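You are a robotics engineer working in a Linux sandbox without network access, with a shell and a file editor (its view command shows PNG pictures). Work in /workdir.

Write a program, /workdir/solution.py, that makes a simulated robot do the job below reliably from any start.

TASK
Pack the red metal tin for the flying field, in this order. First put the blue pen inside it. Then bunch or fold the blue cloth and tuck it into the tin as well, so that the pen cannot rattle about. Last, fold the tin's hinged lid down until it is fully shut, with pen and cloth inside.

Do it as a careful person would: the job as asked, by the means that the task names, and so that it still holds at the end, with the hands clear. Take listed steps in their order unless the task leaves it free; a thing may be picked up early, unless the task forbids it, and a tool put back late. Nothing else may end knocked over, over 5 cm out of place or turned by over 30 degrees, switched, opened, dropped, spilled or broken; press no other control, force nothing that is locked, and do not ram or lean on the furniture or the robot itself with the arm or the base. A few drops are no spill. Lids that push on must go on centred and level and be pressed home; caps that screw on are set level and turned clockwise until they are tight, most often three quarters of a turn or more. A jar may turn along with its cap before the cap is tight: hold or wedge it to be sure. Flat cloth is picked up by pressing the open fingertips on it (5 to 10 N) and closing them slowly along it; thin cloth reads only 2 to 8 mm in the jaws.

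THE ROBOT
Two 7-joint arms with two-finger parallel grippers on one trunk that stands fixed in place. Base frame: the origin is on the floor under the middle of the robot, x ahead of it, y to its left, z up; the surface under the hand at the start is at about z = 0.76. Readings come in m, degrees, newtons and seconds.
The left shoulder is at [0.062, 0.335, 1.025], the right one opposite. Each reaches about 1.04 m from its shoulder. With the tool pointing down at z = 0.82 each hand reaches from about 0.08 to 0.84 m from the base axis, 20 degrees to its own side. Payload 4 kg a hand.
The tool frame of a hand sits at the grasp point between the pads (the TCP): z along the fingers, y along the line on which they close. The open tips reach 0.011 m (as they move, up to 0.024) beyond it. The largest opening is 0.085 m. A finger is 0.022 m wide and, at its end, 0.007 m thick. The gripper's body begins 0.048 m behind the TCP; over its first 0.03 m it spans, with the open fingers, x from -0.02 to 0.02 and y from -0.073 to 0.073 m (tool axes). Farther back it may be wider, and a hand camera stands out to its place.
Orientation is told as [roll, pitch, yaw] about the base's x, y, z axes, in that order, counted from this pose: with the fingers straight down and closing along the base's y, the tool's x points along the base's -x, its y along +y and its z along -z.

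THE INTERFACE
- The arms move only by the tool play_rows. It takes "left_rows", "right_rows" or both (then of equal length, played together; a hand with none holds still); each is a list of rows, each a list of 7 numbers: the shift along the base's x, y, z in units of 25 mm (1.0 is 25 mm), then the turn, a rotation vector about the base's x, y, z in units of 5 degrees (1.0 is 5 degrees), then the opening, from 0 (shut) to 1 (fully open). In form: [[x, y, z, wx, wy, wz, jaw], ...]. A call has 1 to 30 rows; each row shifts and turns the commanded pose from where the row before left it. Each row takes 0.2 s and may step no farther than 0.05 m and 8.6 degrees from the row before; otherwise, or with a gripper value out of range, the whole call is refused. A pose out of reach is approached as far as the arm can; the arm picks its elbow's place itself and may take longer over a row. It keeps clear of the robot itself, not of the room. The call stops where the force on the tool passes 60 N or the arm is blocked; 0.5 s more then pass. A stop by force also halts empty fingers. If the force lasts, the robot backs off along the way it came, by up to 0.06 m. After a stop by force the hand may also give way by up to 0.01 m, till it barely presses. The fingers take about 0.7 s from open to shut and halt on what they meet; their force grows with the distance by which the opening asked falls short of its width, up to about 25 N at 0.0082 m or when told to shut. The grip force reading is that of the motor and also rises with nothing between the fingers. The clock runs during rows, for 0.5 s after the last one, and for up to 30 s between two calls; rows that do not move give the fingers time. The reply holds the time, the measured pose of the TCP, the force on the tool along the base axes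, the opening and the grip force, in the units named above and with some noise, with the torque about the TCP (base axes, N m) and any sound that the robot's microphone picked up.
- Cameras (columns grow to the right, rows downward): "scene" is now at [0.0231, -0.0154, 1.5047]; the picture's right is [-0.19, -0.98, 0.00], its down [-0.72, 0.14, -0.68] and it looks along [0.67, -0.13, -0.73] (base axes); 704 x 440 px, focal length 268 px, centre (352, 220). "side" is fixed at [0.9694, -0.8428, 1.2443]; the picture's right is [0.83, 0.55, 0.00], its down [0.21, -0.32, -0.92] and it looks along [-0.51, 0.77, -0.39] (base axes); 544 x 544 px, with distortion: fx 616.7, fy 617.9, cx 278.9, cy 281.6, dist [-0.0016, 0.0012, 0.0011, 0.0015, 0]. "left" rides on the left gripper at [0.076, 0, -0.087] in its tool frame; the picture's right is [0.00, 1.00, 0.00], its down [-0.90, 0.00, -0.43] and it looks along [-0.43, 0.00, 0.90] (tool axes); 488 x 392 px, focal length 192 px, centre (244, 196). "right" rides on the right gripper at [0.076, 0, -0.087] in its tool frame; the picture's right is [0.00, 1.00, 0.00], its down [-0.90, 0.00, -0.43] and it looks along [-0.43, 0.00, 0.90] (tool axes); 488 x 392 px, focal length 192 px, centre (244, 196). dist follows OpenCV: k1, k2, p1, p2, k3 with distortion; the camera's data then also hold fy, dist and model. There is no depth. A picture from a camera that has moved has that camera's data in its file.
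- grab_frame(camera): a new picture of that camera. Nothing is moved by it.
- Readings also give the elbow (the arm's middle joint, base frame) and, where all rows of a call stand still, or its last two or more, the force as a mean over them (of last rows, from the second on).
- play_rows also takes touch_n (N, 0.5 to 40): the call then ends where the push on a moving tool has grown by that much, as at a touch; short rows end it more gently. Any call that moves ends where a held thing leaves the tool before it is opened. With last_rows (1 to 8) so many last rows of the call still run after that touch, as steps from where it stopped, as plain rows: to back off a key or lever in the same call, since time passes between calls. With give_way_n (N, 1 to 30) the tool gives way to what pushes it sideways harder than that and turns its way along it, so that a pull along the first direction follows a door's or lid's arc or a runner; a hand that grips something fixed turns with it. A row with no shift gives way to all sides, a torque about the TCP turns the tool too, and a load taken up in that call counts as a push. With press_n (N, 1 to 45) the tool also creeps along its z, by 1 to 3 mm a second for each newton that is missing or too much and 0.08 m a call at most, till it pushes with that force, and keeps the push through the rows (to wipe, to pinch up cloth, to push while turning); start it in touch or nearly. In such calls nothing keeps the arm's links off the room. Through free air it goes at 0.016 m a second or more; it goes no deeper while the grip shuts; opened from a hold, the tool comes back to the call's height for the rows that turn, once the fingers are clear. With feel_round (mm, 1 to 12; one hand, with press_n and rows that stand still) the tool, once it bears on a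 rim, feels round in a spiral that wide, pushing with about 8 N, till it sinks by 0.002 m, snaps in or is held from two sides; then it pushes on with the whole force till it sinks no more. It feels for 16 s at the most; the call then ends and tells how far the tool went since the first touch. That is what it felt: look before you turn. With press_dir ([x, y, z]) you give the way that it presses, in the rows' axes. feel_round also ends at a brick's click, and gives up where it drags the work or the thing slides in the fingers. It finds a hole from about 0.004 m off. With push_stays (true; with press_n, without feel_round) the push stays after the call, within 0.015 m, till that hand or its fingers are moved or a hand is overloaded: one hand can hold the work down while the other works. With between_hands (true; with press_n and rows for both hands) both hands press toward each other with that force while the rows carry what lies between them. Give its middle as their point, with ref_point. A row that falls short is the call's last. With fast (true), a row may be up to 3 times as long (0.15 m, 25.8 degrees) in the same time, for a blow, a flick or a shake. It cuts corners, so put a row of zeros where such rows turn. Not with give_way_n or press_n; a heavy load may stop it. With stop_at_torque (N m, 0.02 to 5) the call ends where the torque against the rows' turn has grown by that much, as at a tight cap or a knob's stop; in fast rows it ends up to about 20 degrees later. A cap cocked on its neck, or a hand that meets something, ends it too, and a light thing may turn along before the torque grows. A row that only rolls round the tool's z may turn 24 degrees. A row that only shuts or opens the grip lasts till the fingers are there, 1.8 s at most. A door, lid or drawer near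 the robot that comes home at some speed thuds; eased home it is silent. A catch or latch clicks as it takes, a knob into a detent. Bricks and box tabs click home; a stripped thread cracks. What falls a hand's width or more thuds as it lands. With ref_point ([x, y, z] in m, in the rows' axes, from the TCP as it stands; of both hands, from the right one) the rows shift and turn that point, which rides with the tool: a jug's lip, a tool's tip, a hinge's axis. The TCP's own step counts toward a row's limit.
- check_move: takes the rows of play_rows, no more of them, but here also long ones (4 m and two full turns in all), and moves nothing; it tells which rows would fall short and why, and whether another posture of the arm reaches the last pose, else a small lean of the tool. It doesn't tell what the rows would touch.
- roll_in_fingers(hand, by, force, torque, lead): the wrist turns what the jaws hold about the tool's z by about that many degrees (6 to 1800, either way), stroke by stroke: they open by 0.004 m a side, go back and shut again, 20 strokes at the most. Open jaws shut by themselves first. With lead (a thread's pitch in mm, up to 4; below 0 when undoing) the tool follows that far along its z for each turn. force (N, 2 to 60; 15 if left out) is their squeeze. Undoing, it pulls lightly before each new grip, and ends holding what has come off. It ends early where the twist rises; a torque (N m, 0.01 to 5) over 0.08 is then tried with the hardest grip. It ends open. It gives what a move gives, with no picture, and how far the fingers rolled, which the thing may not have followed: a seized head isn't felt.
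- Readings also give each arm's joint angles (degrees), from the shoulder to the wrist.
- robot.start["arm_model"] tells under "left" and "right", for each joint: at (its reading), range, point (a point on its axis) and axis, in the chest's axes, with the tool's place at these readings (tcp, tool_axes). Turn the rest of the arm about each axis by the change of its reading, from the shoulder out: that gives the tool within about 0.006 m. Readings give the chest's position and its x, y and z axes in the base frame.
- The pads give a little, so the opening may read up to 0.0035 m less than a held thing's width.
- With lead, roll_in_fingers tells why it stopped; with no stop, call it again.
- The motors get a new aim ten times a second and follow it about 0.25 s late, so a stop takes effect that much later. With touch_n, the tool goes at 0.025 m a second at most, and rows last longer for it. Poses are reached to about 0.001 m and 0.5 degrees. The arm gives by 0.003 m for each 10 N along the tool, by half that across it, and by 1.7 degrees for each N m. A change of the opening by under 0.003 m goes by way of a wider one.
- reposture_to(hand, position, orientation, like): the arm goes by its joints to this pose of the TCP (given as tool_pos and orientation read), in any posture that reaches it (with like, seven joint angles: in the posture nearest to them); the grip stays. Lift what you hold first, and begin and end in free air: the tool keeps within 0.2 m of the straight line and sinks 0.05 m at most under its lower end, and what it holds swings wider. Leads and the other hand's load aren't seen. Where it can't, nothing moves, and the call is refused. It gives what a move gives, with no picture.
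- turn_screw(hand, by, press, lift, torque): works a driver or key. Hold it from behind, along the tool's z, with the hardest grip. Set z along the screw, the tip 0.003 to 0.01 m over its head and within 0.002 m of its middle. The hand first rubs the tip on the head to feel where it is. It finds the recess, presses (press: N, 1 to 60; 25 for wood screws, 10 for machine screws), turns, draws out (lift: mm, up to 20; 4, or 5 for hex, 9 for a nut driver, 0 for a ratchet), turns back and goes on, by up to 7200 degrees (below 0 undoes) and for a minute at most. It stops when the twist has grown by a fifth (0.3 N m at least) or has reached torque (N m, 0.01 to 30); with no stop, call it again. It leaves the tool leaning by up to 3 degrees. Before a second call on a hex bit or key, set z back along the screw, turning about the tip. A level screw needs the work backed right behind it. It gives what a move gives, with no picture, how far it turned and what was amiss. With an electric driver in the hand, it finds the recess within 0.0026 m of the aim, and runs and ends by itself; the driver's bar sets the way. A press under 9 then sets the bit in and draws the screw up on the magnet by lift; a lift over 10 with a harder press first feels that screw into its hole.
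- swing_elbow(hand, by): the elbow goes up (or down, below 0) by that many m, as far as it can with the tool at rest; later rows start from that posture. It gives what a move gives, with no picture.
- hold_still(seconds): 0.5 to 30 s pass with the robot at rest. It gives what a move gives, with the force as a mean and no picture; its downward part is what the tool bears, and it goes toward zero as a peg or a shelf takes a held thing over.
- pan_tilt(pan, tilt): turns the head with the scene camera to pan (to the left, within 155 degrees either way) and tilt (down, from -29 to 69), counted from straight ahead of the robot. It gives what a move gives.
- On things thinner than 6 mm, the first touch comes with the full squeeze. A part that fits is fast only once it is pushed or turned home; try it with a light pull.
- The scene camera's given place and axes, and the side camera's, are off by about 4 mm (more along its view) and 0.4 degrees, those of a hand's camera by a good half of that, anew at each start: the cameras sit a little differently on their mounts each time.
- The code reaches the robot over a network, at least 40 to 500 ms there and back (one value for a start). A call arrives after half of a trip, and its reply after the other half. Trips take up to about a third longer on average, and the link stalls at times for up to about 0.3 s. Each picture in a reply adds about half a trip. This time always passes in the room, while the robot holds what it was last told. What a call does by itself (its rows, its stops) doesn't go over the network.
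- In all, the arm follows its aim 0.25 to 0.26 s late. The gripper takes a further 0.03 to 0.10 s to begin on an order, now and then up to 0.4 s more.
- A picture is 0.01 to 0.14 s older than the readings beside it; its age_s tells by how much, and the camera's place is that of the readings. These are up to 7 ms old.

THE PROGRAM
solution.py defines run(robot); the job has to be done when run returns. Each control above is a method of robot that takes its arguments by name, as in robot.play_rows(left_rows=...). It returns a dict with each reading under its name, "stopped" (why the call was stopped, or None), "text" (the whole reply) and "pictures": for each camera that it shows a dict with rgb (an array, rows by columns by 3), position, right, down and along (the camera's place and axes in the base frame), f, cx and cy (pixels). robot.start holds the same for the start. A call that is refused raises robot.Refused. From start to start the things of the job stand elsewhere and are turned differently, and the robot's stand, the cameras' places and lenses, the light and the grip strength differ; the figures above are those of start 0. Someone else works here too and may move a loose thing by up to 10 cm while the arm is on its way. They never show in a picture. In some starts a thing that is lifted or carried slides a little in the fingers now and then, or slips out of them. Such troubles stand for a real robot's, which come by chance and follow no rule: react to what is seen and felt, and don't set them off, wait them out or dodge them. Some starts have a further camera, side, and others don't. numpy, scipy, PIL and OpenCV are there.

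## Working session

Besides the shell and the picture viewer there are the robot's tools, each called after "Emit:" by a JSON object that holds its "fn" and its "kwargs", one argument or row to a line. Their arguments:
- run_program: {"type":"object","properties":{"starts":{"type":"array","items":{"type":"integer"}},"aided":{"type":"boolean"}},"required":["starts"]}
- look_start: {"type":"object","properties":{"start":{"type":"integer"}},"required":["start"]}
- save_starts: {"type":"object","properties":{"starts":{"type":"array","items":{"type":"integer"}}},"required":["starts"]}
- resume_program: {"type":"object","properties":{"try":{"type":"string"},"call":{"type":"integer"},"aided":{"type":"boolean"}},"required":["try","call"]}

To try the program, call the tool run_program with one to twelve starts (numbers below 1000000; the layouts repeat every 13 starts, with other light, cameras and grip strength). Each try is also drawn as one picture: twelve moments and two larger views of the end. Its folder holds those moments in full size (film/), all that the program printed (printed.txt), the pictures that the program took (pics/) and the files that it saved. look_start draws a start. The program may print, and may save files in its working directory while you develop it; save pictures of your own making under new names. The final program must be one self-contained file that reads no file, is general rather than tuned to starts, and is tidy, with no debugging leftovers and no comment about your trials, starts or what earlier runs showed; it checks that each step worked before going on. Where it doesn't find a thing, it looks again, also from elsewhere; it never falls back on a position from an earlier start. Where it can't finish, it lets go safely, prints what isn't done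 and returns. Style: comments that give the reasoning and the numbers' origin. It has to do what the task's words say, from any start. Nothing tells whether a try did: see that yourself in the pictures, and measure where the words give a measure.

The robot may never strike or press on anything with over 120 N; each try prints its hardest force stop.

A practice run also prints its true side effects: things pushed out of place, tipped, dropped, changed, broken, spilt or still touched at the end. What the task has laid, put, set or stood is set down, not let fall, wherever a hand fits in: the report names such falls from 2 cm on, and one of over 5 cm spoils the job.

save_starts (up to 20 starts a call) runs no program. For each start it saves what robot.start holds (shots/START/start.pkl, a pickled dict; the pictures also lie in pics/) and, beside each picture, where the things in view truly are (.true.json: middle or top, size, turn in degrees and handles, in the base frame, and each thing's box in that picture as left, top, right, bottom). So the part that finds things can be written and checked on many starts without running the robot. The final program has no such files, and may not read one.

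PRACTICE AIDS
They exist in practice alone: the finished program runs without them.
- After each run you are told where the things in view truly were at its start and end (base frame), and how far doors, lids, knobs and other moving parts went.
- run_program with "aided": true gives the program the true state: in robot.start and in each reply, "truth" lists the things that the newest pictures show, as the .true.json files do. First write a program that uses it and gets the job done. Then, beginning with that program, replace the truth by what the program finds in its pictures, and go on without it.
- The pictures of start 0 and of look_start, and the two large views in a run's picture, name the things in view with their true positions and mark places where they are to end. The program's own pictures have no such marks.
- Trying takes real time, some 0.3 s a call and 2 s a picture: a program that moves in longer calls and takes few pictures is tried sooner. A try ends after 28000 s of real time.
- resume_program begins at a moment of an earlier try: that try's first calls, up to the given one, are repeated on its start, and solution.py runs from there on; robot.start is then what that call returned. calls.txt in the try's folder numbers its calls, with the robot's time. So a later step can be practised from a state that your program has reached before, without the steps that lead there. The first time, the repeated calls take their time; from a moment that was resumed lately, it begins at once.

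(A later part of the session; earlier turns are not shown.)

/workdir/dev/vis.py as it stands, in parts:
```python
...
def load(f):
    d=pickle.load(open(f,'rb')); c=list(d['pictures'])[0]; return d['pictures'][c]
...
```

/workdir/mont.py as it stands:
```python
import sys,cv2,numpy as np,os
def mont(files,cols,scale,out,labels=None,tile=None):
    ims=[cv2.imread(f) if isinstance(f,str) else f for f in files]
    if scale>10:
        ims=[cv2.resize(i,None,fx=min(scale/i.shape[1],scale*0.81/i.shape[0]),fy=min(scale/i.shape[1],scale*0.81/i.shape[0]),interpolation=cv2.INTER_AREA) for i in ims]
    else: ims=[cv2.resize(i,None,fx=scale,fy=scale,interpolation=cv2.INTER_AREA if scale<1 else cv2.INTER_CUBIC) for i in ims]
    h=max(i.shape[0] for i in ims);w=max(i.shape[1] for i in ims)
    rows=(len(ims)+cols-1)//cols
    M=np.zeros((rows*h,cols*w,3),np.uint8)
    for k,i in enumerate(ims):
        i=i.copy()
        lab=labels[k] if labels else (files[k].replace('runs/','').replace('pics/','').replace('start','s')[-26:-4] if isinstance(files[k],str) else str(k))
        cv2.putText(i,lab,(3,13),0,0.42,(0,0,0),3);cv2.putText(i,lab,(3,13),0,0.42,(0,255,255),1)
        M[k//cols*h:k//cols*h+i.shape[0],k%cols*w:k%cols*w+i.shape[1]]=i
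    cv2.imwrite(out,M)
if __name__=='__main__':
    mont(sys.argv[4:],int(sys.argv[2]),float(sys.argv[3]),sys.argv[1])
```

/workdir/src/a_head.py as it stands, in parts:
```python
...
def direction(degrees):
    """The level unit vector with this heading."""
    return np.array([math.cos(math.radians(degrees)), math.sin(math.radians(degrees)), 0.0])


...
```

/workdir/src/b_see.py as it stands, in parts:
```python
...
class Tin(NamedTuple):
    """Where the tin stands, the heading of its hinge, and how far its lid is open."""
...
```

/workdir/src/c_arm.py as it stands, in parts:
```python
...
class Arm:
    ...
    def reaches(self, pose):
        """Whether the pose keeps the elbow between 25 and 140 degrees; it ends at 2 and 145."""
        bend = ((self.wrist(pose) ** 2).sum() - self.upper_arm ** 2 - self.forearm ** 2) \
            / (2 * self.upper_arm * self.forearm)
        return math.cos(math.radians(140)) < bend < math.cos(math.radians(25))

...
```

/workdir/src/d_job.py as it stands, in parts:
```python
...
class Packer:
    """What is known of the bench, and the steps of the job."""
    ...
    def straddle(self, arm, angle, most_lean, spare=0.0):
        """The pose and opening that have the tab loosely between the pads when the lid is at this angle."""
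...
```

Emit:
{"fn": "run_program", "kwargs": {
  "starts": [1],
  "aided": true
}}

```text
start 1: the program ran to its end; ended at 243 s after 110 calls; force stops 0; side effects: none; picture: runs/008_start1/film.png
truly, at the start (base frame, m): blue pen middle [0.808, -0.251, 0.765], turned -163.0 degrees; battery tin middle [0.332, -0.087, 0.793], turned 91.0 degrees; lint-free cloth middle [0.402, -0.327, 0.761]; battery tin lid middle [0.27, -0.088, 0.878], turned to 102.0 degrees (shut 0.0, open 102.0); usb supply plug middle [0.63, -0.14, 0.783], turned -90.0 degrees; third propeller nut middle [0.578, -0.455, 0.869], turned -90.0 degrees; cell checker middle [0.675, -0.025, 0.77], turned -78.0 degrees; servo tester mains plug middle [0.685, 0.11, 0.785], turned -90.0 degrees; third motor middle [0.578, -0.455, 0.834], turned to 0.0 degrees (shut 0.0, open 360.0); servo tester mains cord middle [0.644, 0.149, 0.77]; bench scale tare button middle [0.566, 0.216, 0.779], slid to -0.0 (shut 0.0, open 0.002); fireproof charging mat middle [0.775, -0.005, 0.762], turned -90.0 degrees; servo tester knob middle [0.78, 0.122, 0.786], turned to 90.0 degrees (shut 0.0, open 180.0); servo tester switch middle [0.775, 0.165, 0.791], turned to -22.0 degrees (shut -22.0, open 22.0); servo tester middle [0.78, 0.122, 0.771], turned -90.0 degrees; bench scale middle [0.645, 0.265, 0.769], turned -90.0 degrees
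truly, at the end (base frame, m): blue pen middle [0.303, -0.089, 0.768], turned -87.0 degrees; battery tin middle [0.329, -0.088, 0.793], turned 90.0 degrees; lint-free cloth middle [0.323, -0.079, 0.776]; battery tin lid middle [0.334, -0.087, 0.828], turned to -0.0 degrees (shut 0.0, open 102.0); usb supply plug middle [0.63, -0.14, 0.783], turned -90.0 degrees
truly, parts that move: battery tin lid turns from 0 (shut) to 102 (open) degrees: 102 at the start, 0 to 102 on the way, -0 at the end; third motor turns from 0 (shut) to 360 (open) degrees: 0 at the start, 0 to 0 on the way, 0 at the end; bench scale tare button slides from 0 (shut) to 2 (open) mm: -0 at the start, -0 to -0 on the way, -0 at the end; servo tester knob turns from 0 (shut) to 180 (open) degrees: 90 at the start, 90 to 90 on the way, 90 at the end; servo tester switch turns from -22 (shut) to 22 (open) degrees: -22 at the start, -22 to -22 on the way, -22 at the end; notebook cover turns from 0 (shut) to 180 (open) degrees: -0 at the start, -0 to -0 on the way, -0 at the end; second motor turns from 0 (shut) to 360 (open) degrees: 0 at the start, 0 to 0 on the way, 0 at the end; top drawer unit drawer slides from 0 (shut) to 455 (open) mm: 0 at the start, 0 to 0 on the way, 0 at the end
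331, -0.087, 0.793] yaw=91.0 tilt=0 n lid:[0.269, -0.088, 0.878] now=102.0 cloth:[0.324, -0.079, 0.776] top_z=0.807
#97 t210.2 move<shut_lid r [0.3458, -0.0882, 0.9279] [-15, 0, -90] F [0.4, 0.7, 0.6] g 0.0192 0 [4, 33, -44, 98, 12, 69, 39]  
#98 pic right look<shut_lid e pen:[0.304, -0.089, 0.768] yaw=-87.0 tilt=135 y tin:[0.331, -0.087, 0.793] yaw=91.0 tilt=0 n lid:[0.314, -0.088, 0.869] now=51.8 cloth:[0.324, -0.079, 0.776] top_z=0.807
#99 t217.6 move<shut_lid r [0.3837, -0.0885, 0.8551] [-32, 0, -90] F [1.6, -0.3, -1.3] g 0.035 1 [5, 53, -40, 82, 12, 80, 46]  
#100 t220.1 move<shut_lid r [0.3831, -0.0888, 0.8446] [-35, 0, -90] F [0.8, -0.2, -0.3] g 0.0388 0 [5, 56, -40, 81, 11, 81, 47]  thud
#101 pic right look<shut_lid e pen:[0.303, -0.089, 0.768] yaw=-87.0 tilt=135 y tin:[0.329, -0.088, 0.793] yaw=90.0 tilt=0 n lid:[0.334, -0.087, 0.828] now=0.0 cloth:[0.323, -0.079, 0.776] top_z=0.807
#102 t222.1 set_opening<shut_lid r [0.3829, -0.0886, 0.8448] [-35, 0, -90] F [-0.1, 0.1, -0.2] g 0.0589 0 [5, 56, -40, 81, 11, 81, 47]  
#103 t224.1 move<shut_lid r [0.4179, -0.0881, 0.8936] [-34, 0, -90] F [-0.9, -0.3, -0.5] g 0.0589 0 [6, 55, -40, 71, 10, 91, 48]  
#104 t226.8 move<shut_lid r [0.346, -0.0887, 0.8722] [0, 0, -90] F [-0.2, -0.9, -0.7] g 0.0001 27 [12, 28, -38, 114, 24, 46, 26]  
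#105 t229.4 feel<shut_lid r [0.3467, -0.0882, 0.8534] [0, 0, -90] F [0.7, 1.2, 0.9] g 0.0001 24 [13, 30, -37, 115, 26, 43, 24] stopped in row 9 (right hand): TOUCH 
lid press short 0.005512073471904368
#106 t231.4 move<rise<travel<look_down<find_tin r [0.346, -0.0886, 0.9295] [0, 0, -90] F [0.1, 0.3, 0.8] g 0.0001 27 [8, 22, -43, 109, 18, 55, 31]  
#107 t234.9 move<travel<look_down<find_tin r [0.3587, -0.1217, 1.0496] [0, 0, -47] F [-0.2, 0.6, 0.1] g 0.0001 28 [-9, 15, -55, 96, 12, 76, 85]  
#108 pic right look<look_down<find_tin<shut_lid e pen:[0.303, -0.089, 0.768] yaw=-87.0 tilt=135 y tin:[0.329, -0.088, 0.793] yaw=90.0 tilt=0 n lid:[0.334, -0.087, 0.828] now=-0.0 cloth:[0.323, -0.079, 0.776] top_z=0.807
#109 t242.1 move<travel<look_down<find_tin r [0.2961, -0.0541, 1.0497] [0, 0, 133] F [-0.3, 0.5, -1.0] g 0.0001 27 [26, 10, -28, 96, 5, 75, -101]  
#110 pic right look<look_down<find_tin<shut_lid e pen:[0.303, -0.089, 0.768] yaw=-87.0 tilt=135 y tin:[0.329, -0.088, 0.793] yaw=90.0 tilt=0 n lid:[0.334, -0.087, 0.828] now=-0.0 cloth:[0.323, -0.079, 0.776] top_z=0.807
   => find_tin Tin(0.3301,-0.0880,270.5,-4.2)[ 0.0004 -0.0035  0.0035  0.0656 -0.0414 -0.0219]
cpu 5.542558814
```

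View /workdir/runs/008_start1/film.png

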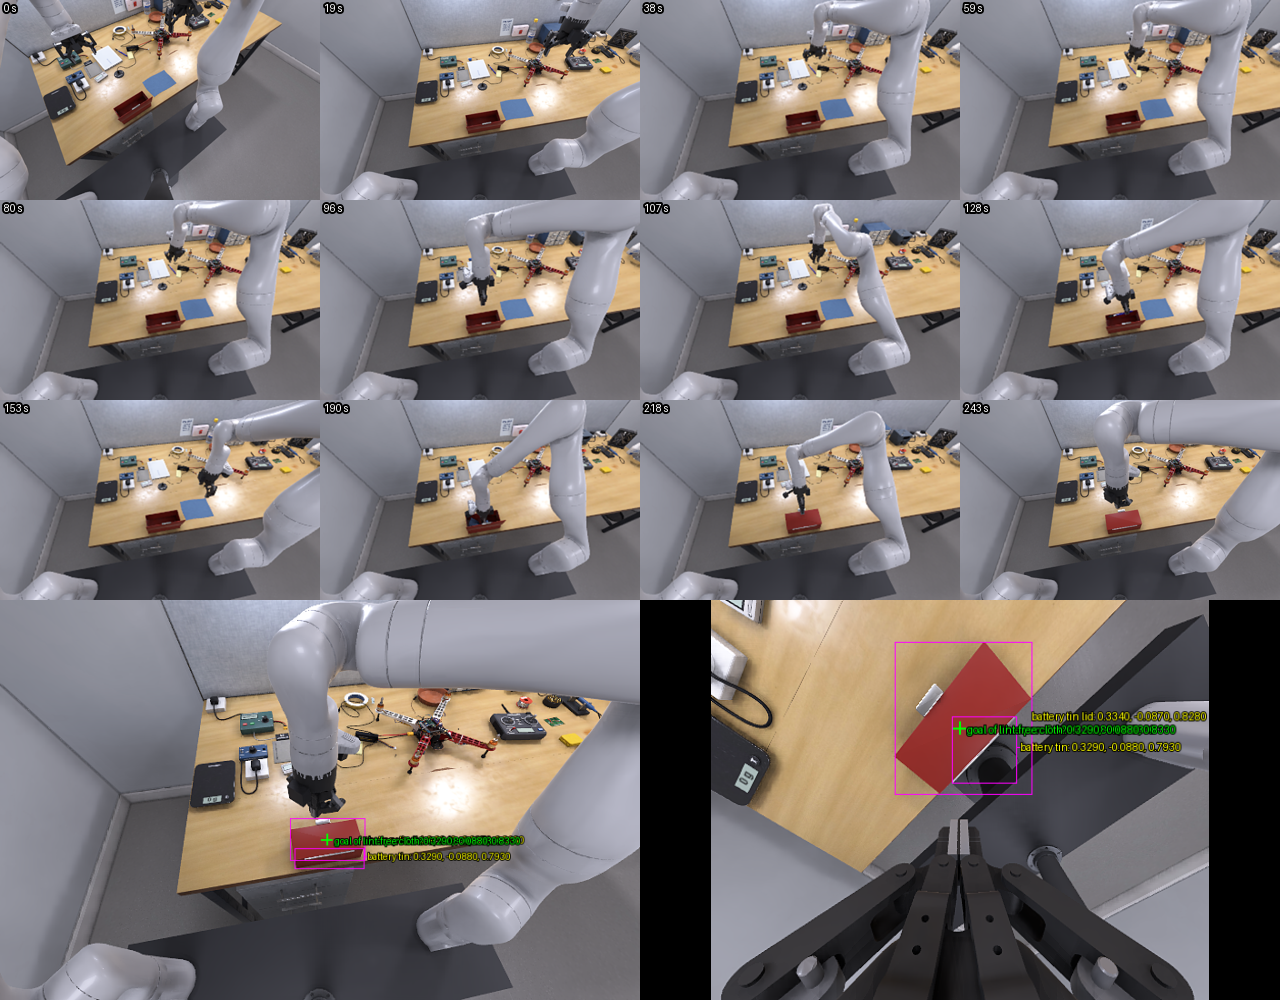

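```bash
cd /workdir && cut -c1-230 runs/008_start1/printed.txt | sed -e 's/e pen:/P/; s/y tin:/T/; s/n lid:\[[^]]*\]//; s/cloth:/C/; s/tilt=[0-9]*//g' | head -130; ls runs/008_start1/pics | wc -l
```

```text
#1 t8.2 unfold<prepare l [0.3299, 0.6002, 1.1606] [0, 0, -135] F [-0.3, 0.2, 1.0] g 0.085 0 [-44, 9, 1, 75, 0, 95, 1]  
#2 t16.5 unfold<prepare r [0.4198, -0.4197, 1.16] [0, 0, 166] F [0.0, -0.6, -0.4] g 0.0856 0 [-12, 8, 2, 77, 0, 95, 1]  
#3 t18.1 prepare r [0.4199, -0.4198, 1.1599] [0, 0, 166] F [0.1, 0.3, 0.0] g 0.0856 0 [-12, 8, 2, 77, 0, 95, 1]  
#4 pic scene look_from_head<prepare P[0.808, -0.251, 0.765] yaw=-163.0  T[0.332, -0.087, 0.793] yaw=91.0   now=102.0 C[0.402, -0.327, 0.761] top_z=0.763
   => pens [Pen(mid [ 0.8123 -0.2541  0.765 ],-161.8,0.41)]
#5 t23.1 move<travel<look_down<find_tin r [0.3062, -0.0517, 1.0495] [0, 0, 132] F [0.6, -0.2, 0.1] g 0.0856 0 [28, 11, -24, 95, 5, 76, -101]  
#6 pic right look<look_down<find_tin<prepare P[0.808, -0.251, 0.765] yaw=-163.0  T[0.332, -0.087, 0.793] yaw=91.0   now=102.0 C[0.402, -0.327, 0.761] top_z=0.763
#7 t30.4 move<travel<look_down<find_tin r [0.3698, -0.1199, 1.0491] [0, 0, -48] F [-0.9, 0.9, 1.3] g 0.0856 0 [-7, 16, -53, 94, 13, 76, 84]  
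#8 pic right look<look_down<find_tin<prepare P[0.808, -0.251, 0.765] yaw=-163.0  T[0.332, -0.087, 0.793] yaw=91.0   now=102.0 C[0.402, -0.327, 0.761] top_z=0.763
   => find_tin Tin(0.3306,-0.0883,91.1,101.2)[-0.0009 -0.0007 -0.0032  0.019   0.1026  0.049 ]
#9 t37.8 move<travel<find_pen<pick_pen r [0.6882, -0.2203, 0.9601] [0, 15, -174] F [-0.3, -0.7, -1.2] g 0.0856 0 [2, 39, -16, 70, 14, 58, -13]  
#10 pic right look<find_pen<pick_pen<put_pen P[0.808, -0.251, 0.765] yaw=-163.0  T[0.332, -0.087, 0.793] yaw=91.0   now=102.0 C[0.402, -0.327, 0.761] top_z=0.763
   => pens [Pen(mid [ 0.8074 -0.2509  0.765 ],-162.1,0.99)]
#11 t40.0 move<find_pen<pick_pen<put_pen r [0.6937, -0.3179, 0.9606] [0, 15, -174] F [-0.4, -0.2, 0.4] g 0.0856 0 [-9, 39, -17, 71, 11, 57, -3]  
#12 pic right look<find_pen<pick_pen<put_pen P[0.808, -0.251, 0.765] yaw=-163.0  T[0.332, -0.087, 0.793] yaw=91.0   now=102.0 C[0.402, -0.327, 0.761] top_z=0.763
   => pens [Pen(mid [ 0.8075 -0.2519  0.765 ],-163.4,0.98)]
   => pens [Pen(mid [ 0.8075 -0.2519  0.765 ],-163.4,0.98)]
   => find_pen Pen(mid [ 0.8075 -0.2519  0.765 ],-163.4,0.98)
#13 t42.9 move<pick_pen<put_pen r [0.7683, -0.2608, 0.8926] [0, 2, -164] F [-0.2, -1.1, -0.6] g 0.0262 0 [3, 68, -15, 21, 14, 90, 8]  
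#14 pic right look<pick_pen<put_pen P[0.808, -0.251, 0.765] yaw=-163.0  T[0.332, -0.087, 0.793] yaw=91.0   now=102.0 C[0.402, -0.327, 0.761] top_z=0.763
   => pens [Pen(mid [ 0.8083 -0.2506  0.765 ],-162.5,0.57)]
#15 t45.2 move<pick_pen<put_pen r [0.7838, -0.258, 0.8286] [0, 4, -163] F [0.0, -0.3, -0.1] g 0.0262 0 [2, 70, -15, 27, 14, 80, 8]  
#16 pic right look<pick_pen<put_pen P[0.808, -0.251, 0.765] yaw=-163.0  T[0.332, -0.087, 0.793] yaw=91.0   now=102.0 C[0.402, -0.327, 0.761] top_z=0.763
   => pens []
pen: the pen is no longer where it was
#17 t48.2 move<rise<travel<hover_over_tin<look_into_tin r [0.7669, -0.2609, 0.9291] [0, 4, -163] F [-0.3, 0.4, -0.2] g 0.0262 0 [3, 64, -15, 22, 13, 90, 9]  
#18 t52.9 move<travel<hover_over_tin<look_into_tin<pen_is_in r [0.3606, -0.0858, 0.9867] [-12, 0, -89] F [1.1, 0.4, -0.3] g 0.0262 0 [6, 27, -42, 92, 9, 77, 43]  
#19 pic right look<hover_over_tin<look_into_tin<pen_is_in<put_pen P[0.808, -0.251, 0.765] yaw=-163.0  T[0.332, -0.087, 0.793] yaw=91.0   now=102.0 C[0.402, -0.327, 0.761] top_z
   => follow_tin Tin(0.3290,-0.0874,90.2,101.2) match 0.95 0.0033
#20 pic right look<look_into_tin<pen_is_in<put_pen P[0.808, -0.251, 0.765] yaw=-163.0  T[0.332, -0.087, 0.793] yaw=91.0   now=102.0 C[0.402, -0.327, 0.761] top_z=0.763
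   => pens []
   => pen_is_in False
#21 t58.6 move<travel<find_pen<pick_pen r [0.6828, -0.217, 0.9595] [0, 15, -174] F [-0.6, -0.6, 0.9] g 0.0262 0 [3, 38, -15, 71, 13, 57, -14]  
#22 pic right look<find_pen<pick_pen<put_pen P[0.808, -0.251, 0.765] yaw=-163.0  T[0.332, -0.087, 0.793] yaw=91.0   now=102.0 C[0.402, -0.327, 0.761] top_z=0.763
   => pens [Pen(mid [ 0.8071 -0.2509  0.765 ],-161.9,0.99)]
#23 t60.7 move<find_pen<pick_pen<put_pen r [0.6919, -0.3173, 0.9599] [0, 15, -174] F [-0.2, -0.4, -0.4] g 0.0262 0 [-8, 38, -16, 71, 11, 57, -2]  
#24 pic right look<find_pen<pick_pen<put_pen P[0.808, -0.251, 0.765] yaw=-163.0  T[0.332, -0.087, 0.793] yaw=91.0   now=102.0 C[0.402, -0.327, 0.761] top_z=0.763
   => pens [Pen(mid [ 0.8076 -0.2518  0.765 ],-163.4,0.98)]
   => pens [Pen(mid [ 0.8076 -0.2518  0.765 ],-163.4,0.98)]
   => find_pen Pen(mid [ 0.8076 -0.2518  0.765 ],-163.4,0.98)
#25 t63.6 move<pick_pen<put_pen r [0.7676, -0.2603, 0.8935] [0, 2, -164] F [0.1, 0.9, 0.9] g 0.0262 0 [3, 67, -15, 22, 13, 90, 8]  
#26 pic right look<pick_pen<put_pen P[0.808, -0.251, 0.765] yaw=-163.0  T[0.332, -0.087, 0.793] yaw=91.0   now=102.0 C[0.402, -0.327, 0.761] top_z=0.763
   => pens [Pen(mid [ 0.808  -0.2508  0.765 ],-162.4,0.58)]
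#27 t66.1 move<pick_pen<put_pen r [0.7809, -0.2576, 0.8286] [0, 2, -163] F [0.3, -0.3, 0.0] g 0.0262 0 [3, 72, -14, 21, 13, 85, 9]  
#28 pic right look<pick_pen<put_pen P[0.808, -0.251, 0.765] yaw=-163.0  T[0.332, -0.087, 0.793] yaw=91.0   now=102.0 C[0.402, -0.327, 0.761] top_z=0.763
   => pens []
pen: the pen is no longer where it was
#29 t69.1 move<rise<travel<hover_over_tin<look_into_tin r [0.7576, -0.2602, 0.9296] [0, 2, -163] F [-0.6, -0.6, -0.6] g 0.0262 0 [3, 64, -14, 21, 12, 93, 9]  
#30 t73.7 move<travel<hover_over_tin<look_into_tin<pen_is_in r [0.3601, -0.0854, 0.9867] [-12, 0, -90] F [-0.7, 0.0, 0.3] g 0.0262 0 [7, 26, -39, 92, 8, 76, 43]  
#31 pic right look<hover_over_tin<look_into_tin<pen_is_in<put_pen P[0.808, -0.251, 0.765] yaw=-163.0  T[0.332, -0.087, 0.793] yaw=91.0   now=102.0 C[0.402, -0.327, 0.761] top_z
   => follow_tin Tin(0.3288,-0.0874,90.3,101.0) match 0.95 0.0004
#32 pic right look<look_into_tin<pen_is_in<put_pen P[0.808, -0.251, 0.765] yaw=-163.0  T[0.332, -0.087, 0.793] yaw=91.0   now=102.0 C[0.402, -0.327, 0.761] top_z=0.763
   => pens []
   => pen_is_in False
#33 t79.5 move<travel<find_pen<pick_pen r [0.684, -0.2165, 0.9594] [0, 15, -174] F [-0.4, 0.6, 0.8] g 0.0262 0 [4, 38, -12, 71, 11, 56, -12]  
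#34 pic right look<find_pen<pick_pen<put_pen P[0.808, -0.251, 0.765] yaw=-163.0  T[0.332, -0.087, 0.793] yaw=91.0   now=102.0 C[0.402, -0.327, 0.761] top_z=0.763
   => pens [Pen(mid [ 0.8076 -0.2508  0.765 ],-161.9,0.99)]
#35 t81.7 move<find_pen<pick_pen<put_pen r [0.6935, -0.3164, 0.9585] [0, 15, -174] F [-0.2, 1.3, 0.4] g 0.0262 0 [-8, 38, -15, 71, 10, 56, -1]  
#36 pic right look<find_pen<pick_pen<put_pen P[0.808, -0.251, 0.765] yaw=-163.0  T[0.332, -0.087, 0.793] yaw=91.0   now=102.0 C[0.402, -0.327, 0.761] top_z=0.763
   => pens [Pen(mid [ 0.8079 -0.2519  0.765 ],-163.2,0.98)]
   => pens [Pen(mid [ 0.8079 -0.2519  0.765 ],-163.2,0.98)]
   => find_pen Pen(mid [ 0.8079 -0.2519  0.765 ],-163.2,0.98)
#37 t84.7 move<pick_pen<put_pen r [0.7896, -0.2559, 0.8925] [0, 6, -163] F [0.3, -0.4, 0.2] g 0.0262 0 [3, 68, -14, 20, 12, 87, 9]  
#38 pic right look<pick_pen<put_pen P[0.808, -0.251, 0.765] yaw=-163.0  T[0.332, -0.087, 0.793] yaw=91.0   now=102.0 C[0.402, -0.327, 0.761] top_z=0.763
   => pens [Pen(mid [ 0.8226 -0.2462  0.765 ],-162.2,0.18)]
#39 t87.0 move<pick_pen<put_pen r [0.8113, -0.2484, 0.8279] [0, 10, -162] F [-0.4, -0.3, -0.5] g 0.0262 0 [2, 69, -14, 30, 12, 72, 9]  
#40 pic right look<pick_pen<put_pen P[0.808, -0.251, 0.765] yaw=-163.0  T[0.332, -0.087, 0.793] yaw=91.0   now=102.0 C[0.402, -0.327, 0.761] top_z=0.763
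   => pens []
pen: the pen is no longer where it was
#41 t90.1 move<rise<travel<hover_over_tin<look_into_tin r [0.794, -0.2548, 0.9317] [0, 10, -162] F [0.9, -0.1, 0.1] g 0.0262 0 [2, 62, -14, 26, 11, 82, 10]  
#42 t94.9 move<travel<hover_over_tin<look_into_tin<pen_is_in r [0.3608, -0.0847, 0.9855] [-12, 0, -90] F [0.7, -0.1, 0.6] g 0.0262 0 [7, 26, -39, 92, 8, 76, 43]  
#43 pic right look<hover_over_tin<look_into_tin<pen_is_in<put_pen P[0.808, -0.251, 0.765] yaw=-163.0  T[0.332, -0.087, 0.793] yaw=91.0   now=102.0 C[0.402, -0.327, 0.761] top_z
   => follow_tin Tin(0.3289,-0.0876,90.2,101.2) match 0.95 0.0003
#44 pic right look<look_into_tin<pen_is_in<put_pen P[0.808, -0.251, 0.765] yaw=-163.0  T[0.332, -0.087, 0.793] yaw=91.0   now=102.0 C[0.402, -0.327, 0.761] top_z=0.763
   => pens []
   => pen_is_in False
#45 t100.7 move<travel<find_pen<pick_pen r [0.6995, -0.2137, 0.959] [0, 15, -174] F [0.1, 0.4, -0.3] g 0.0262 0 [5, 40, -12, 67, 11, 59, -11]  
#46 pic right look<find_pen<pick_pen<put_pen P[0.808, -0.251, 0.765] yaw=-163.0  T[0.332, -0.087, 0.793] yaw=91.0   now=102.0 C[0.402, -0.327, 0.761] top_z=0.763
   => pens [Pen(mid [ 0.8074 -0.2506  0.765 ],-161.7,0.99)]
#47 t103.2 move<find_pen<pick_pen<put_pen r [0.6956, -0.3175, 0.9593] [0, 15, -174] F [-0.1, 0.4, 0.9] g 0.0262 0 [-8, 39, -15, 70, 10, 57, -1]  
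#48 pic right look<find_pen<pick_pen<put_pen P[0.808, -0.251, 0.765] yaw=-163.0  T[0.332, -0.087, 0.793] yaw=91.0   now=102.0 C[0.402, -0.327, 0.761] top_z=0.763
   => pens [Pen(mid [ 0.8076 -0.2517  0.765 ],-163.4,0.98)]
   => pens [Pen(mid [ 0.8076 -0.2517  0.765 ],-163.4,0.98)]
   => find_pen Pen(mid [ 0.8076 -0.2517  0.765 ],-163.4,0.98)
#49 t106.0 move<pick_pen<put_pen r [0.7546, -0.2631, 0.8926] [0, 0, -163] F [0.0, -0.4, -0.7] g 0.0262 0 [3, 66, -14, 24, 12, 91, 8]  
#50 pic right look<pick_pen<put_pen P[0.808, -0.251, 0.765] yaw=-163.0  T[0.332, -0.087, 0.793] yaw=91.0   now=102.0 C[0.402, -0.327, 0.761] top_z=0.763
   => pens [Pen(mid [ 0.8066 -0.2517  0.765 ],-162.9,0.99)]
#51 t108.4 move<pick_pen<put_pen r [0.7672, -0.2619, 0.8278] [0, 0, -163] F [0.7, 0.1, -0.5] g 0.0262 0 [3, 71, -13, 24, 12, 85, 9]  
#52 pic right look<pick_pen<put_pen P[0.808, -0.251, 0.765] yaw=-163.0  T[0.332, -0.087, 0.793] yaw=91.0   now=102.0 C[0.402, -0.327, 0.761] top_z=0.763
   => pens [Pen(mid [ 0.8204 -0.2467  0.765 ],-162.5,0.25)]
#53 t110.5 move<pick_pen<put_pen r [0.7733, -0.2617, 0.8033] [0, 0, -163] F [-0.1, -0.7, -0.3] g 0.0262 0 [3, 74, -13, 22, 12, 84, 9]  
#54 t113.2 feel<pick_pen<put_pen r [0.7729, -0.2614, 0.7837] [0, 0, -163] F [0.0, -0.1, 0.0] g 0.0262 0 [3, 75, -13, 24, 12, 82, 9] stopped in row 9 (right hand): TOUCH 
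#55 t114.5 move<pick_pen<put_pen r [0.7733, -0.2614, 0.7848] [0, 0, -163] F [0.0, -0.4, 0.2] g 0.0262 0 [3, 75, -13, 24, 12, 82, 9]  
#56 t116.2 set_opening<pick_pen<put_pen r [0.7733, -0.2614, 0.7848] [0, 0, -163] F [-0.1, -0.2, 0.1] g 0.0102 34 [3, 75, -13, 24, 12, 82, 9]  
#57 t118.0 move<pick_pen<put_pen r [0.773, -0.2615, 0.8151] [0, 0, -163] F [-0.5, -0.2, -0.6] g 0.0102 34 [3, 73, -13, 21, 12, 86, 9]  
#58 t120.7 move<rise<travel<hover_over_tin<lower_pen r [0.7439, -0.2641, 0.9305] [0, 0, -163] F [-0.5, -0.4, 0.2] g 0.0102 34 [3, 63, -13, 24, 11, 94, 9]  
#59 t125.4 move<travel<hover_over_tin<lower_pen<put_pen r [0.3588, -0.0949, 0.9851] [-12, -8, -88] F [-0.3, -0.2, 0.2] g 0.0102 33 [14, 28, -36, 89, 12, 82, 40]  
#60 pic right look<hover_over_tin<lower_pen<put_pen P[0.354, -0.061, 0.961] yaw=-88.0  T[0.332, -0.087, 0.793] yaw=91.0   now=102.0 C[0.402, -0.327, 0.761] top_z=0.763
   => follow_tin Tin(0.3294,-0.0873,90.6,101.1) match 0.87 0.0012
#61 t128.0 move<enter_tin<lower_pen<put_pen r [0.3428, -0.1057, 0.9078] [-12, -8, -88] F [-0.4, -0.3, -0.1] g 0.0102 34 [14, 31, -34, 100, 15, 68, 37]  
#62 pic right look<enter_tin<lower_pen<put_pen P[0.338, -0.072, 0.884] yaw=-88.0  T[0.332, -0.087, 0.793] yaw=91.0   now=102.0 C[0.402, -0.327, 0.761] top_z=0.763
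#63 t132.5 feel<enter_tin<lower_pen<put_pen r [0.3272, -0.1167, 0.8305] [-12, -8, -88] F [0.7, 0.8, -0.3] g 0.0102 34 [16, 37, -31, 109, 19, 54, 34]  
#64 t135.4 feel<enter_tin<lower_pen<put_pen r [0.3221, -0.1207, 0.802] [-12, -8, -88] F [-0.5, -1.2, -0.3] g 0.0102 34 [17, 40, -29, 112, 21, 49, 32]  
#65 t136.8 set_opening<lower_pen<put_pen r [0.3218, -0.1209, 0.802] [-12, -8, -88] F [0.3, -0.3, 0.7] g 0.0181 0 [17, 40, -29, 112, 21, 49, 32]  
#66 t139.7 move<rise<travel<hover_over_tin<look_into_tin r [0.3493, -0.1014, 0.9347] [-12, -8, -88] F [0.0, 0.3, -0.6] g 0.0181 0 [14, 30, -34, 96, 14, 73, 39]  
#67 t142.3 move<travel<hover_over_tin<look_into_tin<pen_is_in r [0.3598, -0.0856, 0.9879] [-12, 0, -89] F [-0.7, -0.6, 0.2] g 0.0181 0 [8, 26, -38, 92, 7, 76, 44]  
#68 pic right look<hover_over_tin<look_into_tin<pen_is_in<put_pen P[0.305, -0.089, 0.768] yaw=-87.0  T[0.332, -0.087, 0.793] yaw=91.0   now=102.0 C[0.402, -0.327, 0.761] top_
   => follow_tin Tin(0.3293,-0.0875,90.3,101.2) match 0.94 0.0007
#69 pic right look<look_into_tin<pen_is_in<put_pen P[0.305, -0.089, 0.768] yaw=-87.0  T[0.332, -0.087, 0.793] yaw=91.0   now=102.0 C[0.402, -0.327, 0.761] top_z=0.763
   => pens [Pen(mid [ 0.3058 -0.0915  0.7675],-86.3,0.96)]
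   => pen_is_in True
#70 t147.6 move<travel<look_down<find_cloth<pick_cloth r [0.3656, -0.3269, 1.0513] [0, 0, -179] F [-0.4, 0.0, 0.8] g 0.0181 0 [-15, 1, -15, 105, 0, 74, 1]  
#71 pic right look<look_down<find_cloth<pick_cloth<put_cloth P[0.305, -0.089, 0.768] yaw=-87.0  T[0.332, -0.087, 0.793] yaw=91.0   now=102.0 C[0.402, -0.327, 0.761] top_z=0.7
   => cloth_in Cloth([ 0.403 -0.326  0.76 ],89,L0.191,A0.0263,True)
#72 t152.8 move<travel<pick_cloth<put_cloth r [0.4037, -0.3241, 0.961] [0, 0, 89] F [0.0, 0.8, -0.3] g 0.0846 0 [-8, 11, -10, 111, 2, 58, -94]  
#73 pic right look<pick_cloth<put_cloth P[0.305, -0.089, 0.768] yaw=-87.0  T[0.332, -0.087, 0.793] yaw=91.0   now=102.0 C[0.402, -0.327, 0.761] top_z=0.763
   => cloth_in Cloth([ 0.403 -0.34   0.76 ],89,L0.164,A0.0232,False)
#74 t154.9 move<travel<pick_cloth<put_cloth r [0.4051, -0.3242, 0.8605] [0, 0, 89] F [0.5, 0.3, 0.2] g 0.0846 0 [-8, 22, -11, 120, 6, 39, -98]  
#75 pic right look<pick_cloth<put_cloth P[0.305, -0.089, 0.768] yaw=-87.0  T[0.332, -0.087, 0.793] yaw=91.0   now=102.0 C[0.402, -0.327, 0.761] top_z=0.763
   => cloth_in Cloth([ 0.403 -0.365  0.76 ],179,L0.147,A0.0163,False)
#76 t157.6 move<pick_cloth<put_cloth r [0.4049, -0.325, 0.7912] [0, 0, 89] F [-0.1, 0.5, 0.0] g 0.0846 0 [-5, 31, -7, 124, 9, 25, -100]  
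#77 t160.2 feel<pick_cloth<put_cloth r [0.405, -0.325, 0.7723] [0, 0, 89] F [0.5, 1.1, 1.2] g 0.0854 0 [-4, 34, -6, 125, 9, 21, -101] stopped in row 9 (right hand): TOUCH 
#78 t166.7 gather<pick_cloth<put_cloth r [0.406, -0.3244, 0.7854] [0, 0, 89] F [-0.8, 0.2, 7.1] g 0.0025 34 [-4, 32, -7, 125, 9, 23, -100]  
#79 t168.7 move<pick_cloth<put_cloth r [0.4039, -0.3241, 0.8332] [0, 0, 89] F [0.0, -0.6, 0.1] g 0.0025 34 [-6, 25, -8, 123, 6, 33, -98]  
#80 t170.9 move<rise<travel<hover_over_tin<lower_cloth r [0.4029, -0.3251, 0.9282] [0, 0, 89] F [-0.5, -0.3, 0.0] g 0.0025 34 [-7, 14, -9, 115, 3, 51, -94]  
#81 t177.8 move<travel<hover_over_tin<lower_cloth<put_cloth r [0.3582, -0.0966, 1.0477] [-11, 0, -97] F [-0.7, -0.4, -0.4] g 0.0025 34 [4, 22, -41, 86, 6, 85, 38]  
#82 t179.4 move<travel<hover_over_tin<lower_cloth<put_cloth r [0.3559, -0.0866, 0.9832] [-12, 0, -90] F [0.0, 0.2, 0.1] g 0.0025 34 [6, 26, -42, 93, 9, 75, 42]  
#83 pic right look<hover_over_tin<lower_cloth<put_cloth P[0.305, -0.089, 0.768] yaw=-87.0  T[0.332, -0.087, 0.793] yaw=91.0   now=102.0 C[0.358, -0.083, 0.944] top_z=0.979
   => follow_tin Tin(0.3278,-0.0877,90.1,100.4) match 0.92 0.0018
#84 t182.4 move<enter_tin<lower_cloth<put_cloth r [0.3375, -0.0874, 0.9059] [-12, 0, -90] F [-0.2, -0.3, 0.6] g 0.0025 34 [7, 31, -41, 104, 13, 61, 38]  
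92
```

```bash
cd /workdir && cat > pl.sh <<'E'
#!/bin/bash
# compact log: pl.sh RUN from to
sed -e 's/e pen:/P/; s/y tin:/T/; s/n lid:\[[^]]*\]//; s/cloth:/C/; s/tilt=[0-9]*//g; s/<put_pen//; s/<put_cloth//; s/move<//; s/travel<//; s/look<//; s/stopped in row [0-9]* (right hand): //; s/, /,/g; s/  */ /g' runs/$1*/printed.txt | cut -c1-220 | sed -n "${2:-1},${3:-999}p"
E
chmod +x pl.sh; ./pl.sh 008 131 150; ls runs/008_start1/pics/*.png | tr '\n' ' ' | sed 's#runs/008_start1/pics/##g'
```

```text
#85 pic right enter_tin<lower_cloth P[0.305,-0.089,0.768] yaw=-87.0 T[0.332,-0.087,0.793] yaw=91.0 now=102.0 C[0.34,-0.084,0.866] top_z=0.902
#86 t187.0 feel<enter_tin<lower_cloth r [0.3218,-0.0873,0.8275] [-12,0,-90] F [0.3,-0.6,-0.4] g 0.0025 34 [12,37,-36,111,18,48,34] 
#87 t189.9 feel<enter_tin<lower_cloth r [0.3183,-0.087,0.8046] [-12,0,-90] F [0.3,0.3,-0.2] g 0.0025 33 [13,40,-35,113,19,44,32] TOUCH 
#88 t191.3 set_opening<lower_cloth r [0.3182,-0.0869,0.805] [-12,0,-90] F [2.7,-0.2,0.0] g 0.0179 0 [13,40,-35,113,19,44,32] 
#89 t194.1 rise<hover_over_tin<look_into_tin r [0.3453,-0.0874,0.9339] [-12,0,-90] F [-0.2,-0.4,-0.1] g 0.0179 0 [7,29,-41,100,11,66,40] 
#90 t196.6 hover_over_tin<look_into_tin r [0.3563,-0.088,0.9885] [-12,0,-90] F [0.4,0.3,-0.4] g 0.0179 0 [6,26,-41,93,9,76,42] 
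#91 pic right hover_over_tin<look_into_tin P[0.304,-0.089,0.768] yaw=-87.0 T[0.331,-0.087,0.793] yaw=91.0 now=102.0 C[0.324,-0.079,0.776] top_z=0.807
 => follow_tin Tin(0.3277,-0.0878,90.1,100.9) match 0.82 0.0002
#92 pic right look_into_tin P[0.304,-0.089,0.768] yaw=-87.0 T[0.331,-0.087,0.793] yaw=91.0 now=102.0 C[0.324,-0.079,0.776] top_z=0.807
#93 t200.2 shut_lid r [0.2442,-0.0883,1.0183] [5,0,-90] F [-0.4,-0.4,0.1] g 0.0306 0 [9,1,-48,111,5,65,31] 
#94 pic right shut_lid P[0.304,-0.089,0.768] yaw=-87.0 T[0.331,-0.087,0.793] yaw=91.0 now=102.0 C[0.324,-0.079,0.776] top_z=0.807
#95 t204.6 feel<shut_lid r [0.2486,-0.0881,0.948] [5,0,-90] F [0.3,-0.3,0.9] g 0.0306 0 [13,9,-47,120,14,52,22] 
#96 pic right shut_lid P[0.304,-0.089,0.768] yaw=-87.0 T[0.331,-0.087,0.793] yaw=91.0 now=102.0 C[0.324,-0.079,0.776] top_z=0.807
#97 t210.2 shut_lid r [0.3458,-0.0882,0.9279] [-15,0,-90] F [0.4,0.7,0.6] g 0.0192 0 [4,33,-44,98,12,69,39] 
#98 pic right shut_lid P[0.304,-0.089,0.768] yaw=-87.0 T[0.331,-0.087,0.793] yaw=91.0 now=51.8 C[0.324,-0.079,0.776] top_z=0.807
#99 t217.6 shut_lid r [0.3837,-0.0885,0.8551] [-32,0,-90] F [1.6,-0.3,-1.3] g 0.035 1 [5,53,-40,82,12,80,46] 
#100 t220.1 shut_lid r [0.3831,-0.0888,0.8446] [-35,0,-90] F [0.8,-0.2,-0.3] g 0.0388 0 [5,56,-40,81,11,81,47] thud
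#101 pic right shut_lid P[0.303,-0.089,0.768] yaw=-87.0 T[0.329,-0.088,0.793] yaw=90.0 now=0.0 C[0.323,-0.079,0.776] top_z=0.807
#102 t222.1 set_opening<shut_lid r [0.3829,-0.0886,0.8448] [-35,0,-90] F [-0.1,0.1,-0.2] g 0.0589 0 [5,56,-40,81,11,81,47] 
#103 t224.1 shut_lid r [0.4179,-0.0881,0.8936] [-34,0,-90] F [-0.9,-0.3,-0.5] g 0.0589 0 [6,55,-40,71,10,91,48] 
000_left.png 000_right.png 000_scene.png 000_side.png 006_scene.png 008_right.png 011_right.png 014_right.png 016_right.png 018_right.png 021_right.png 025_right.png 026_right.png 029_right.png 031_right.png 033_right.png 036_right.png 040_right.png 041_right.png 044_right.png 046_right.png 049_right.png 051_right.png 055_right.png 057_right.png 060_right.png 062_right.png 064_right.png 067_right.png 077_right.png 080_right.png 087_right.png 088_right.png 091_right.png 094_right.png 096_right.png 106_right.png 108_right.png 115_right.png 116_right.png 119_right.png 121_right.png 123_right.png 127_right.png 135_right.png 138_right.png 
```

```bash
cd /workdir && cat > pics.py <<'E'
"""pics.py RUNPREFIX out cols tile n1 n2 ... : montage of pictures by the log's call numbers"""
import sys,glob,re
from mont import mont
def picmap(run):
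    d=glob.glob(f'runs/{run}*')[0]
    calls=[int(m.group(1)) for m in re.finditer(r'^#(\d+) pic',open(d+'/printed.txt').read(),re.M)]
    files=[f for f in sorted(glob.glob(d+'/pics/*.png')) if not f.split('/')[-1].startswith('000_')]
    return dict(zip(calls,files[-len(calls):] if len(files)>=len(calls) else files))
if __name__=='__main__':
    m=picmap(sys.argv[1]); ns=[int(x) for x in sys.argv[5:]]
    mont([m[n] for n in ns],int(sys.argv[3]),float(sys.argv[4]),sys.argv[2],labels=[f'#{n}' for n in ns])
E
python3 pics.py 008 v/a.png 4 400 14 16 52 60 62 69 83 85 91 94 96 98
```

```text
(no output)
```

View /workdir/v/a.png

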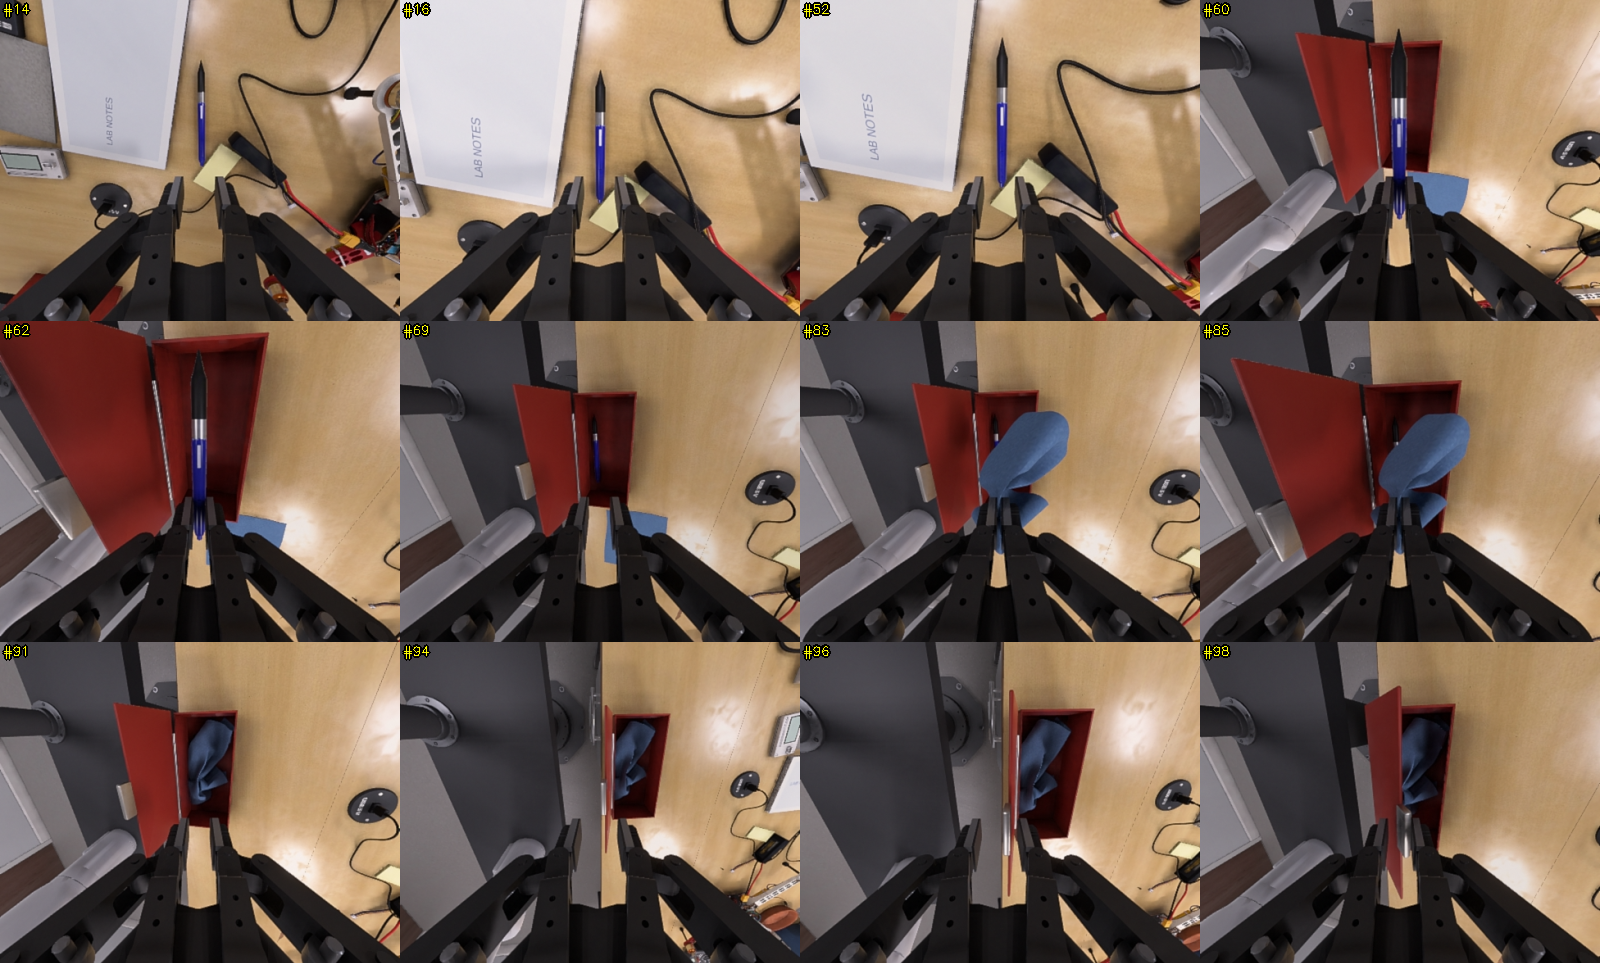

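```bash
cd /workdir && cat dev/vis.py | head -40; cat > dev/reach.py <<'E'
import sys,json,pickle,glob
sys.path.insert(0,'/workdir')
exec(''.join(open(f'/workdir/src/{n}.py').read() for n in('a_head','b_see','c_arm','d_job')))
class R: pass
zs=set()
for s in range(13):
    r=R(); r.start=pickle.load(open(f'/workdir/shots/{s}/start.pkl','rb'))
    T={}
    for f in glob.glob(f'/workdir/shots/{s}/pics/*.true.json'):
        d=json.load(open(f))
        for t in (d if isinstance(d,list) else d['things']): T[t['name']]=t
    t=T['battery tin']; P=Packer(r); out=[]
    rng=np.random.default_rng(0)
    for k in range(41):
        d=np.zeros(2) if k==0 else 0.1*direction(k*9)[:2]
        P.tin=Tin(t['centre'][0]+d[0],t['centre'][1]+d[1],t['yaw'],102)
        best=None
        for lean in (35,25,15,5):
            if all(P.arm.reaches(P.straddle(P.arm,a,lean)[0]) for a in np.linspace(102,35-lean,12)): best=lean;break
        out.append(best)
    print(s,t['centre'],t['yaw'],out[0],{v:out[1:].count(v) for v in set(out)},np.round(P.arm.shoulder,3),round(P.arm.upper_arm,3),round(P.arm.forearm,3),round(P.arm.hand,3))
E
python3 dev/reach.py
```

```text
import pickle,json,numpy as np,cv2
def load(f):
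    d=pickle.load(open(f,'rb')); c=list(d['pictures'])[0]; return d['pictures'][c]
def loadpng(f):
    p=json.load(open(f[:-4]+'.json')); p={k:(np.array(v) if isinstance(v,list) else v) for k,v in p.items()}
    p['rgb']=cv2.imread(f)[...,::-1].copy(); return p
def proj(p,X):
    X=np.asarray(X,float)-p['position']; z=X@p['along']; x=X@p['right']/z; y=X@p['down']/z
    if 'dist' in p:
        k1,k2,p1,p2,k3=p['dist'][:5]; r=x*x+y*y; s=1+k1*r+k2*r*r+k3*r**3
        x,y=x*s+2*p1*x*y+p2*(r+2*x*x),y*s+p1*(r+2*y*y)+2*p2*x*y
    return np.stack([p['cx']+p['f']*x,p['cy']+p.get('fy',p['f'])*y],-1)
def plane(p,o,u,v,ur,vr,res=0.0005,grid=0.01):
    a=np.arange(ur[0],ur[1],res);b=np.arange(vr[1],vr[0],-res)
    X=np.array(o)+a[None,:,None]*np.array(u)+b[:,None,None]*np.array(v)
    m=(proj(p,X)-0.5).astype(np.float32)
    im=cv2.remap(p['rgb'],m[...,0],m[...,1],cv2.INTER_CUBIC)[...,::-1].copy()
    ov=im.copy()
    if grid:
        for k in range(int(np.ceil(ur[0]/grid)),int(ur[1]/grid)+1):
            x=int(round((k*grid-ur[0])/res)); cv2.line(ov,(x,0),(x,im.shape[0]),(0,255,0) if k%5 else (0,0,255),1)
            if k%2==0: cv2.putText(im,str(round(k*grid*1000)),(x-8,im.shape[0]-4),0,0.35,(255,0,255),1);cv2.putText(ov,str(round(k*grid*1000)),(x-8,im.shape[0]-4),0,0.35,(255,0,255),1)
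        for k in range(int(np.ceil(vr[0]/grid)),int(vr[1]/grid)+1):
            y=int(round((vr[1]-k*grid)/res)); cv2.line(ov,(0,y),(im.shape[1],y),(0,255,0) if k%5 else (0,0,255),1)
            if k%2==0: cv2.putText(im,str(round(k*grid*1000)),(2,y+3),0,0.35,(255,0,255),1);cv2.putText(ov,str(round(k*grid*1000)),(2,y+3),0,0.35,(255,0,255),1)
    return cv2.addWeighted(im,0.7,ov,0.3,0)
import os,glob
def starts(): return sorted(int(x) for x in os.listdir('/workdir/shots'))
def shot(s):
    d=pickle.load(open(f'/workdir/shots/{s}/start.pkl','rb')); T={}
    for f in glob.glob(f'/workdir/shots/{s}/pics/*.true.json'):
        for t in json.load(open(f))['things']: T[t['name']]=t
    return d,T
0 [0.369, -0.062, 0.793] -9.0 35 {25: 6, 35: 23, 15: 11} [ 0.065 -0.328  1.025] 0.421 0.314 0.31
1 [0.332, -0.087, 0.793] 91.0 35 {35: 40} [ 0.064 -0.333  1.025] 0.421 0.314 0.31
2 [0.452, 0.035, 0.793] 163.0 25 {25: 8, 35: 14, 5: 11, 15: 7} [ 0.056 -0.334  1.025] 0.421 0.314 0.31
3 [0.373, 0.035, 0.793] -150.0 35 {35: 40} [ 0.056 -0.334  1.025] 0.421 0.314 0.31
4 [0.391, -0.152, 0.793] -161.0 35 {35: 40} [ 0.065 -0.332  1.025] 0.421 0.314 0.31
5 [0.426, -0.068, 0.793] 104.0 35 {25: 15, 35: 25} [ 0.065 -0.332  1.025] 0.421 0.314 0.31
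6 [0.437, -0.045, 0.793] -131.0 35 {35: 40} [ 0.065 -0.328  1.025] 0.421 0.314 0.31
7 [0.503, -0.16, 0.793] 49.0 35 {25: 4, 35: 36} [ 0.062 -0.335  1.025] 0.421 0.314 0.31
8 [0.394, -0.187, 0.793] 82.0 35 {35: 40} [ 0.059 -0.335  1.025] 0.421 0.314 0.31
9 [0.386, 0.027, 0.793] -177.0 35 {25: 9, 35: 25, 15: 6} [ 0.056 -0.333  1.025] 0.421 0.314 0.31
10 [0.464, 0.083, 0.793] -144.0 35 {None: 1, 35: 26, 5: 4, 15: 5, 25: 4} [ 0.059 -0.335  1.025] 0.421 0.315 0.31
11 [0.419, 0.091, 0.793] -35.0 35 {None: 16, 35: 12, 5: 1, 15: 1, 25: 10} [ 0.056 -0.333  1.025] 0.421 0.314 0.31
12 [0.417, -0.011, 0.793] -8.0 35 {25: 8, 35: 32} [ 0.063 -0.335  1.025] 0.421 0.314 0.31
```

```bash
cd /workdir && python3 pics.py 008 v/a.png 3 488 75 62 101
```

```text
(no output)
```

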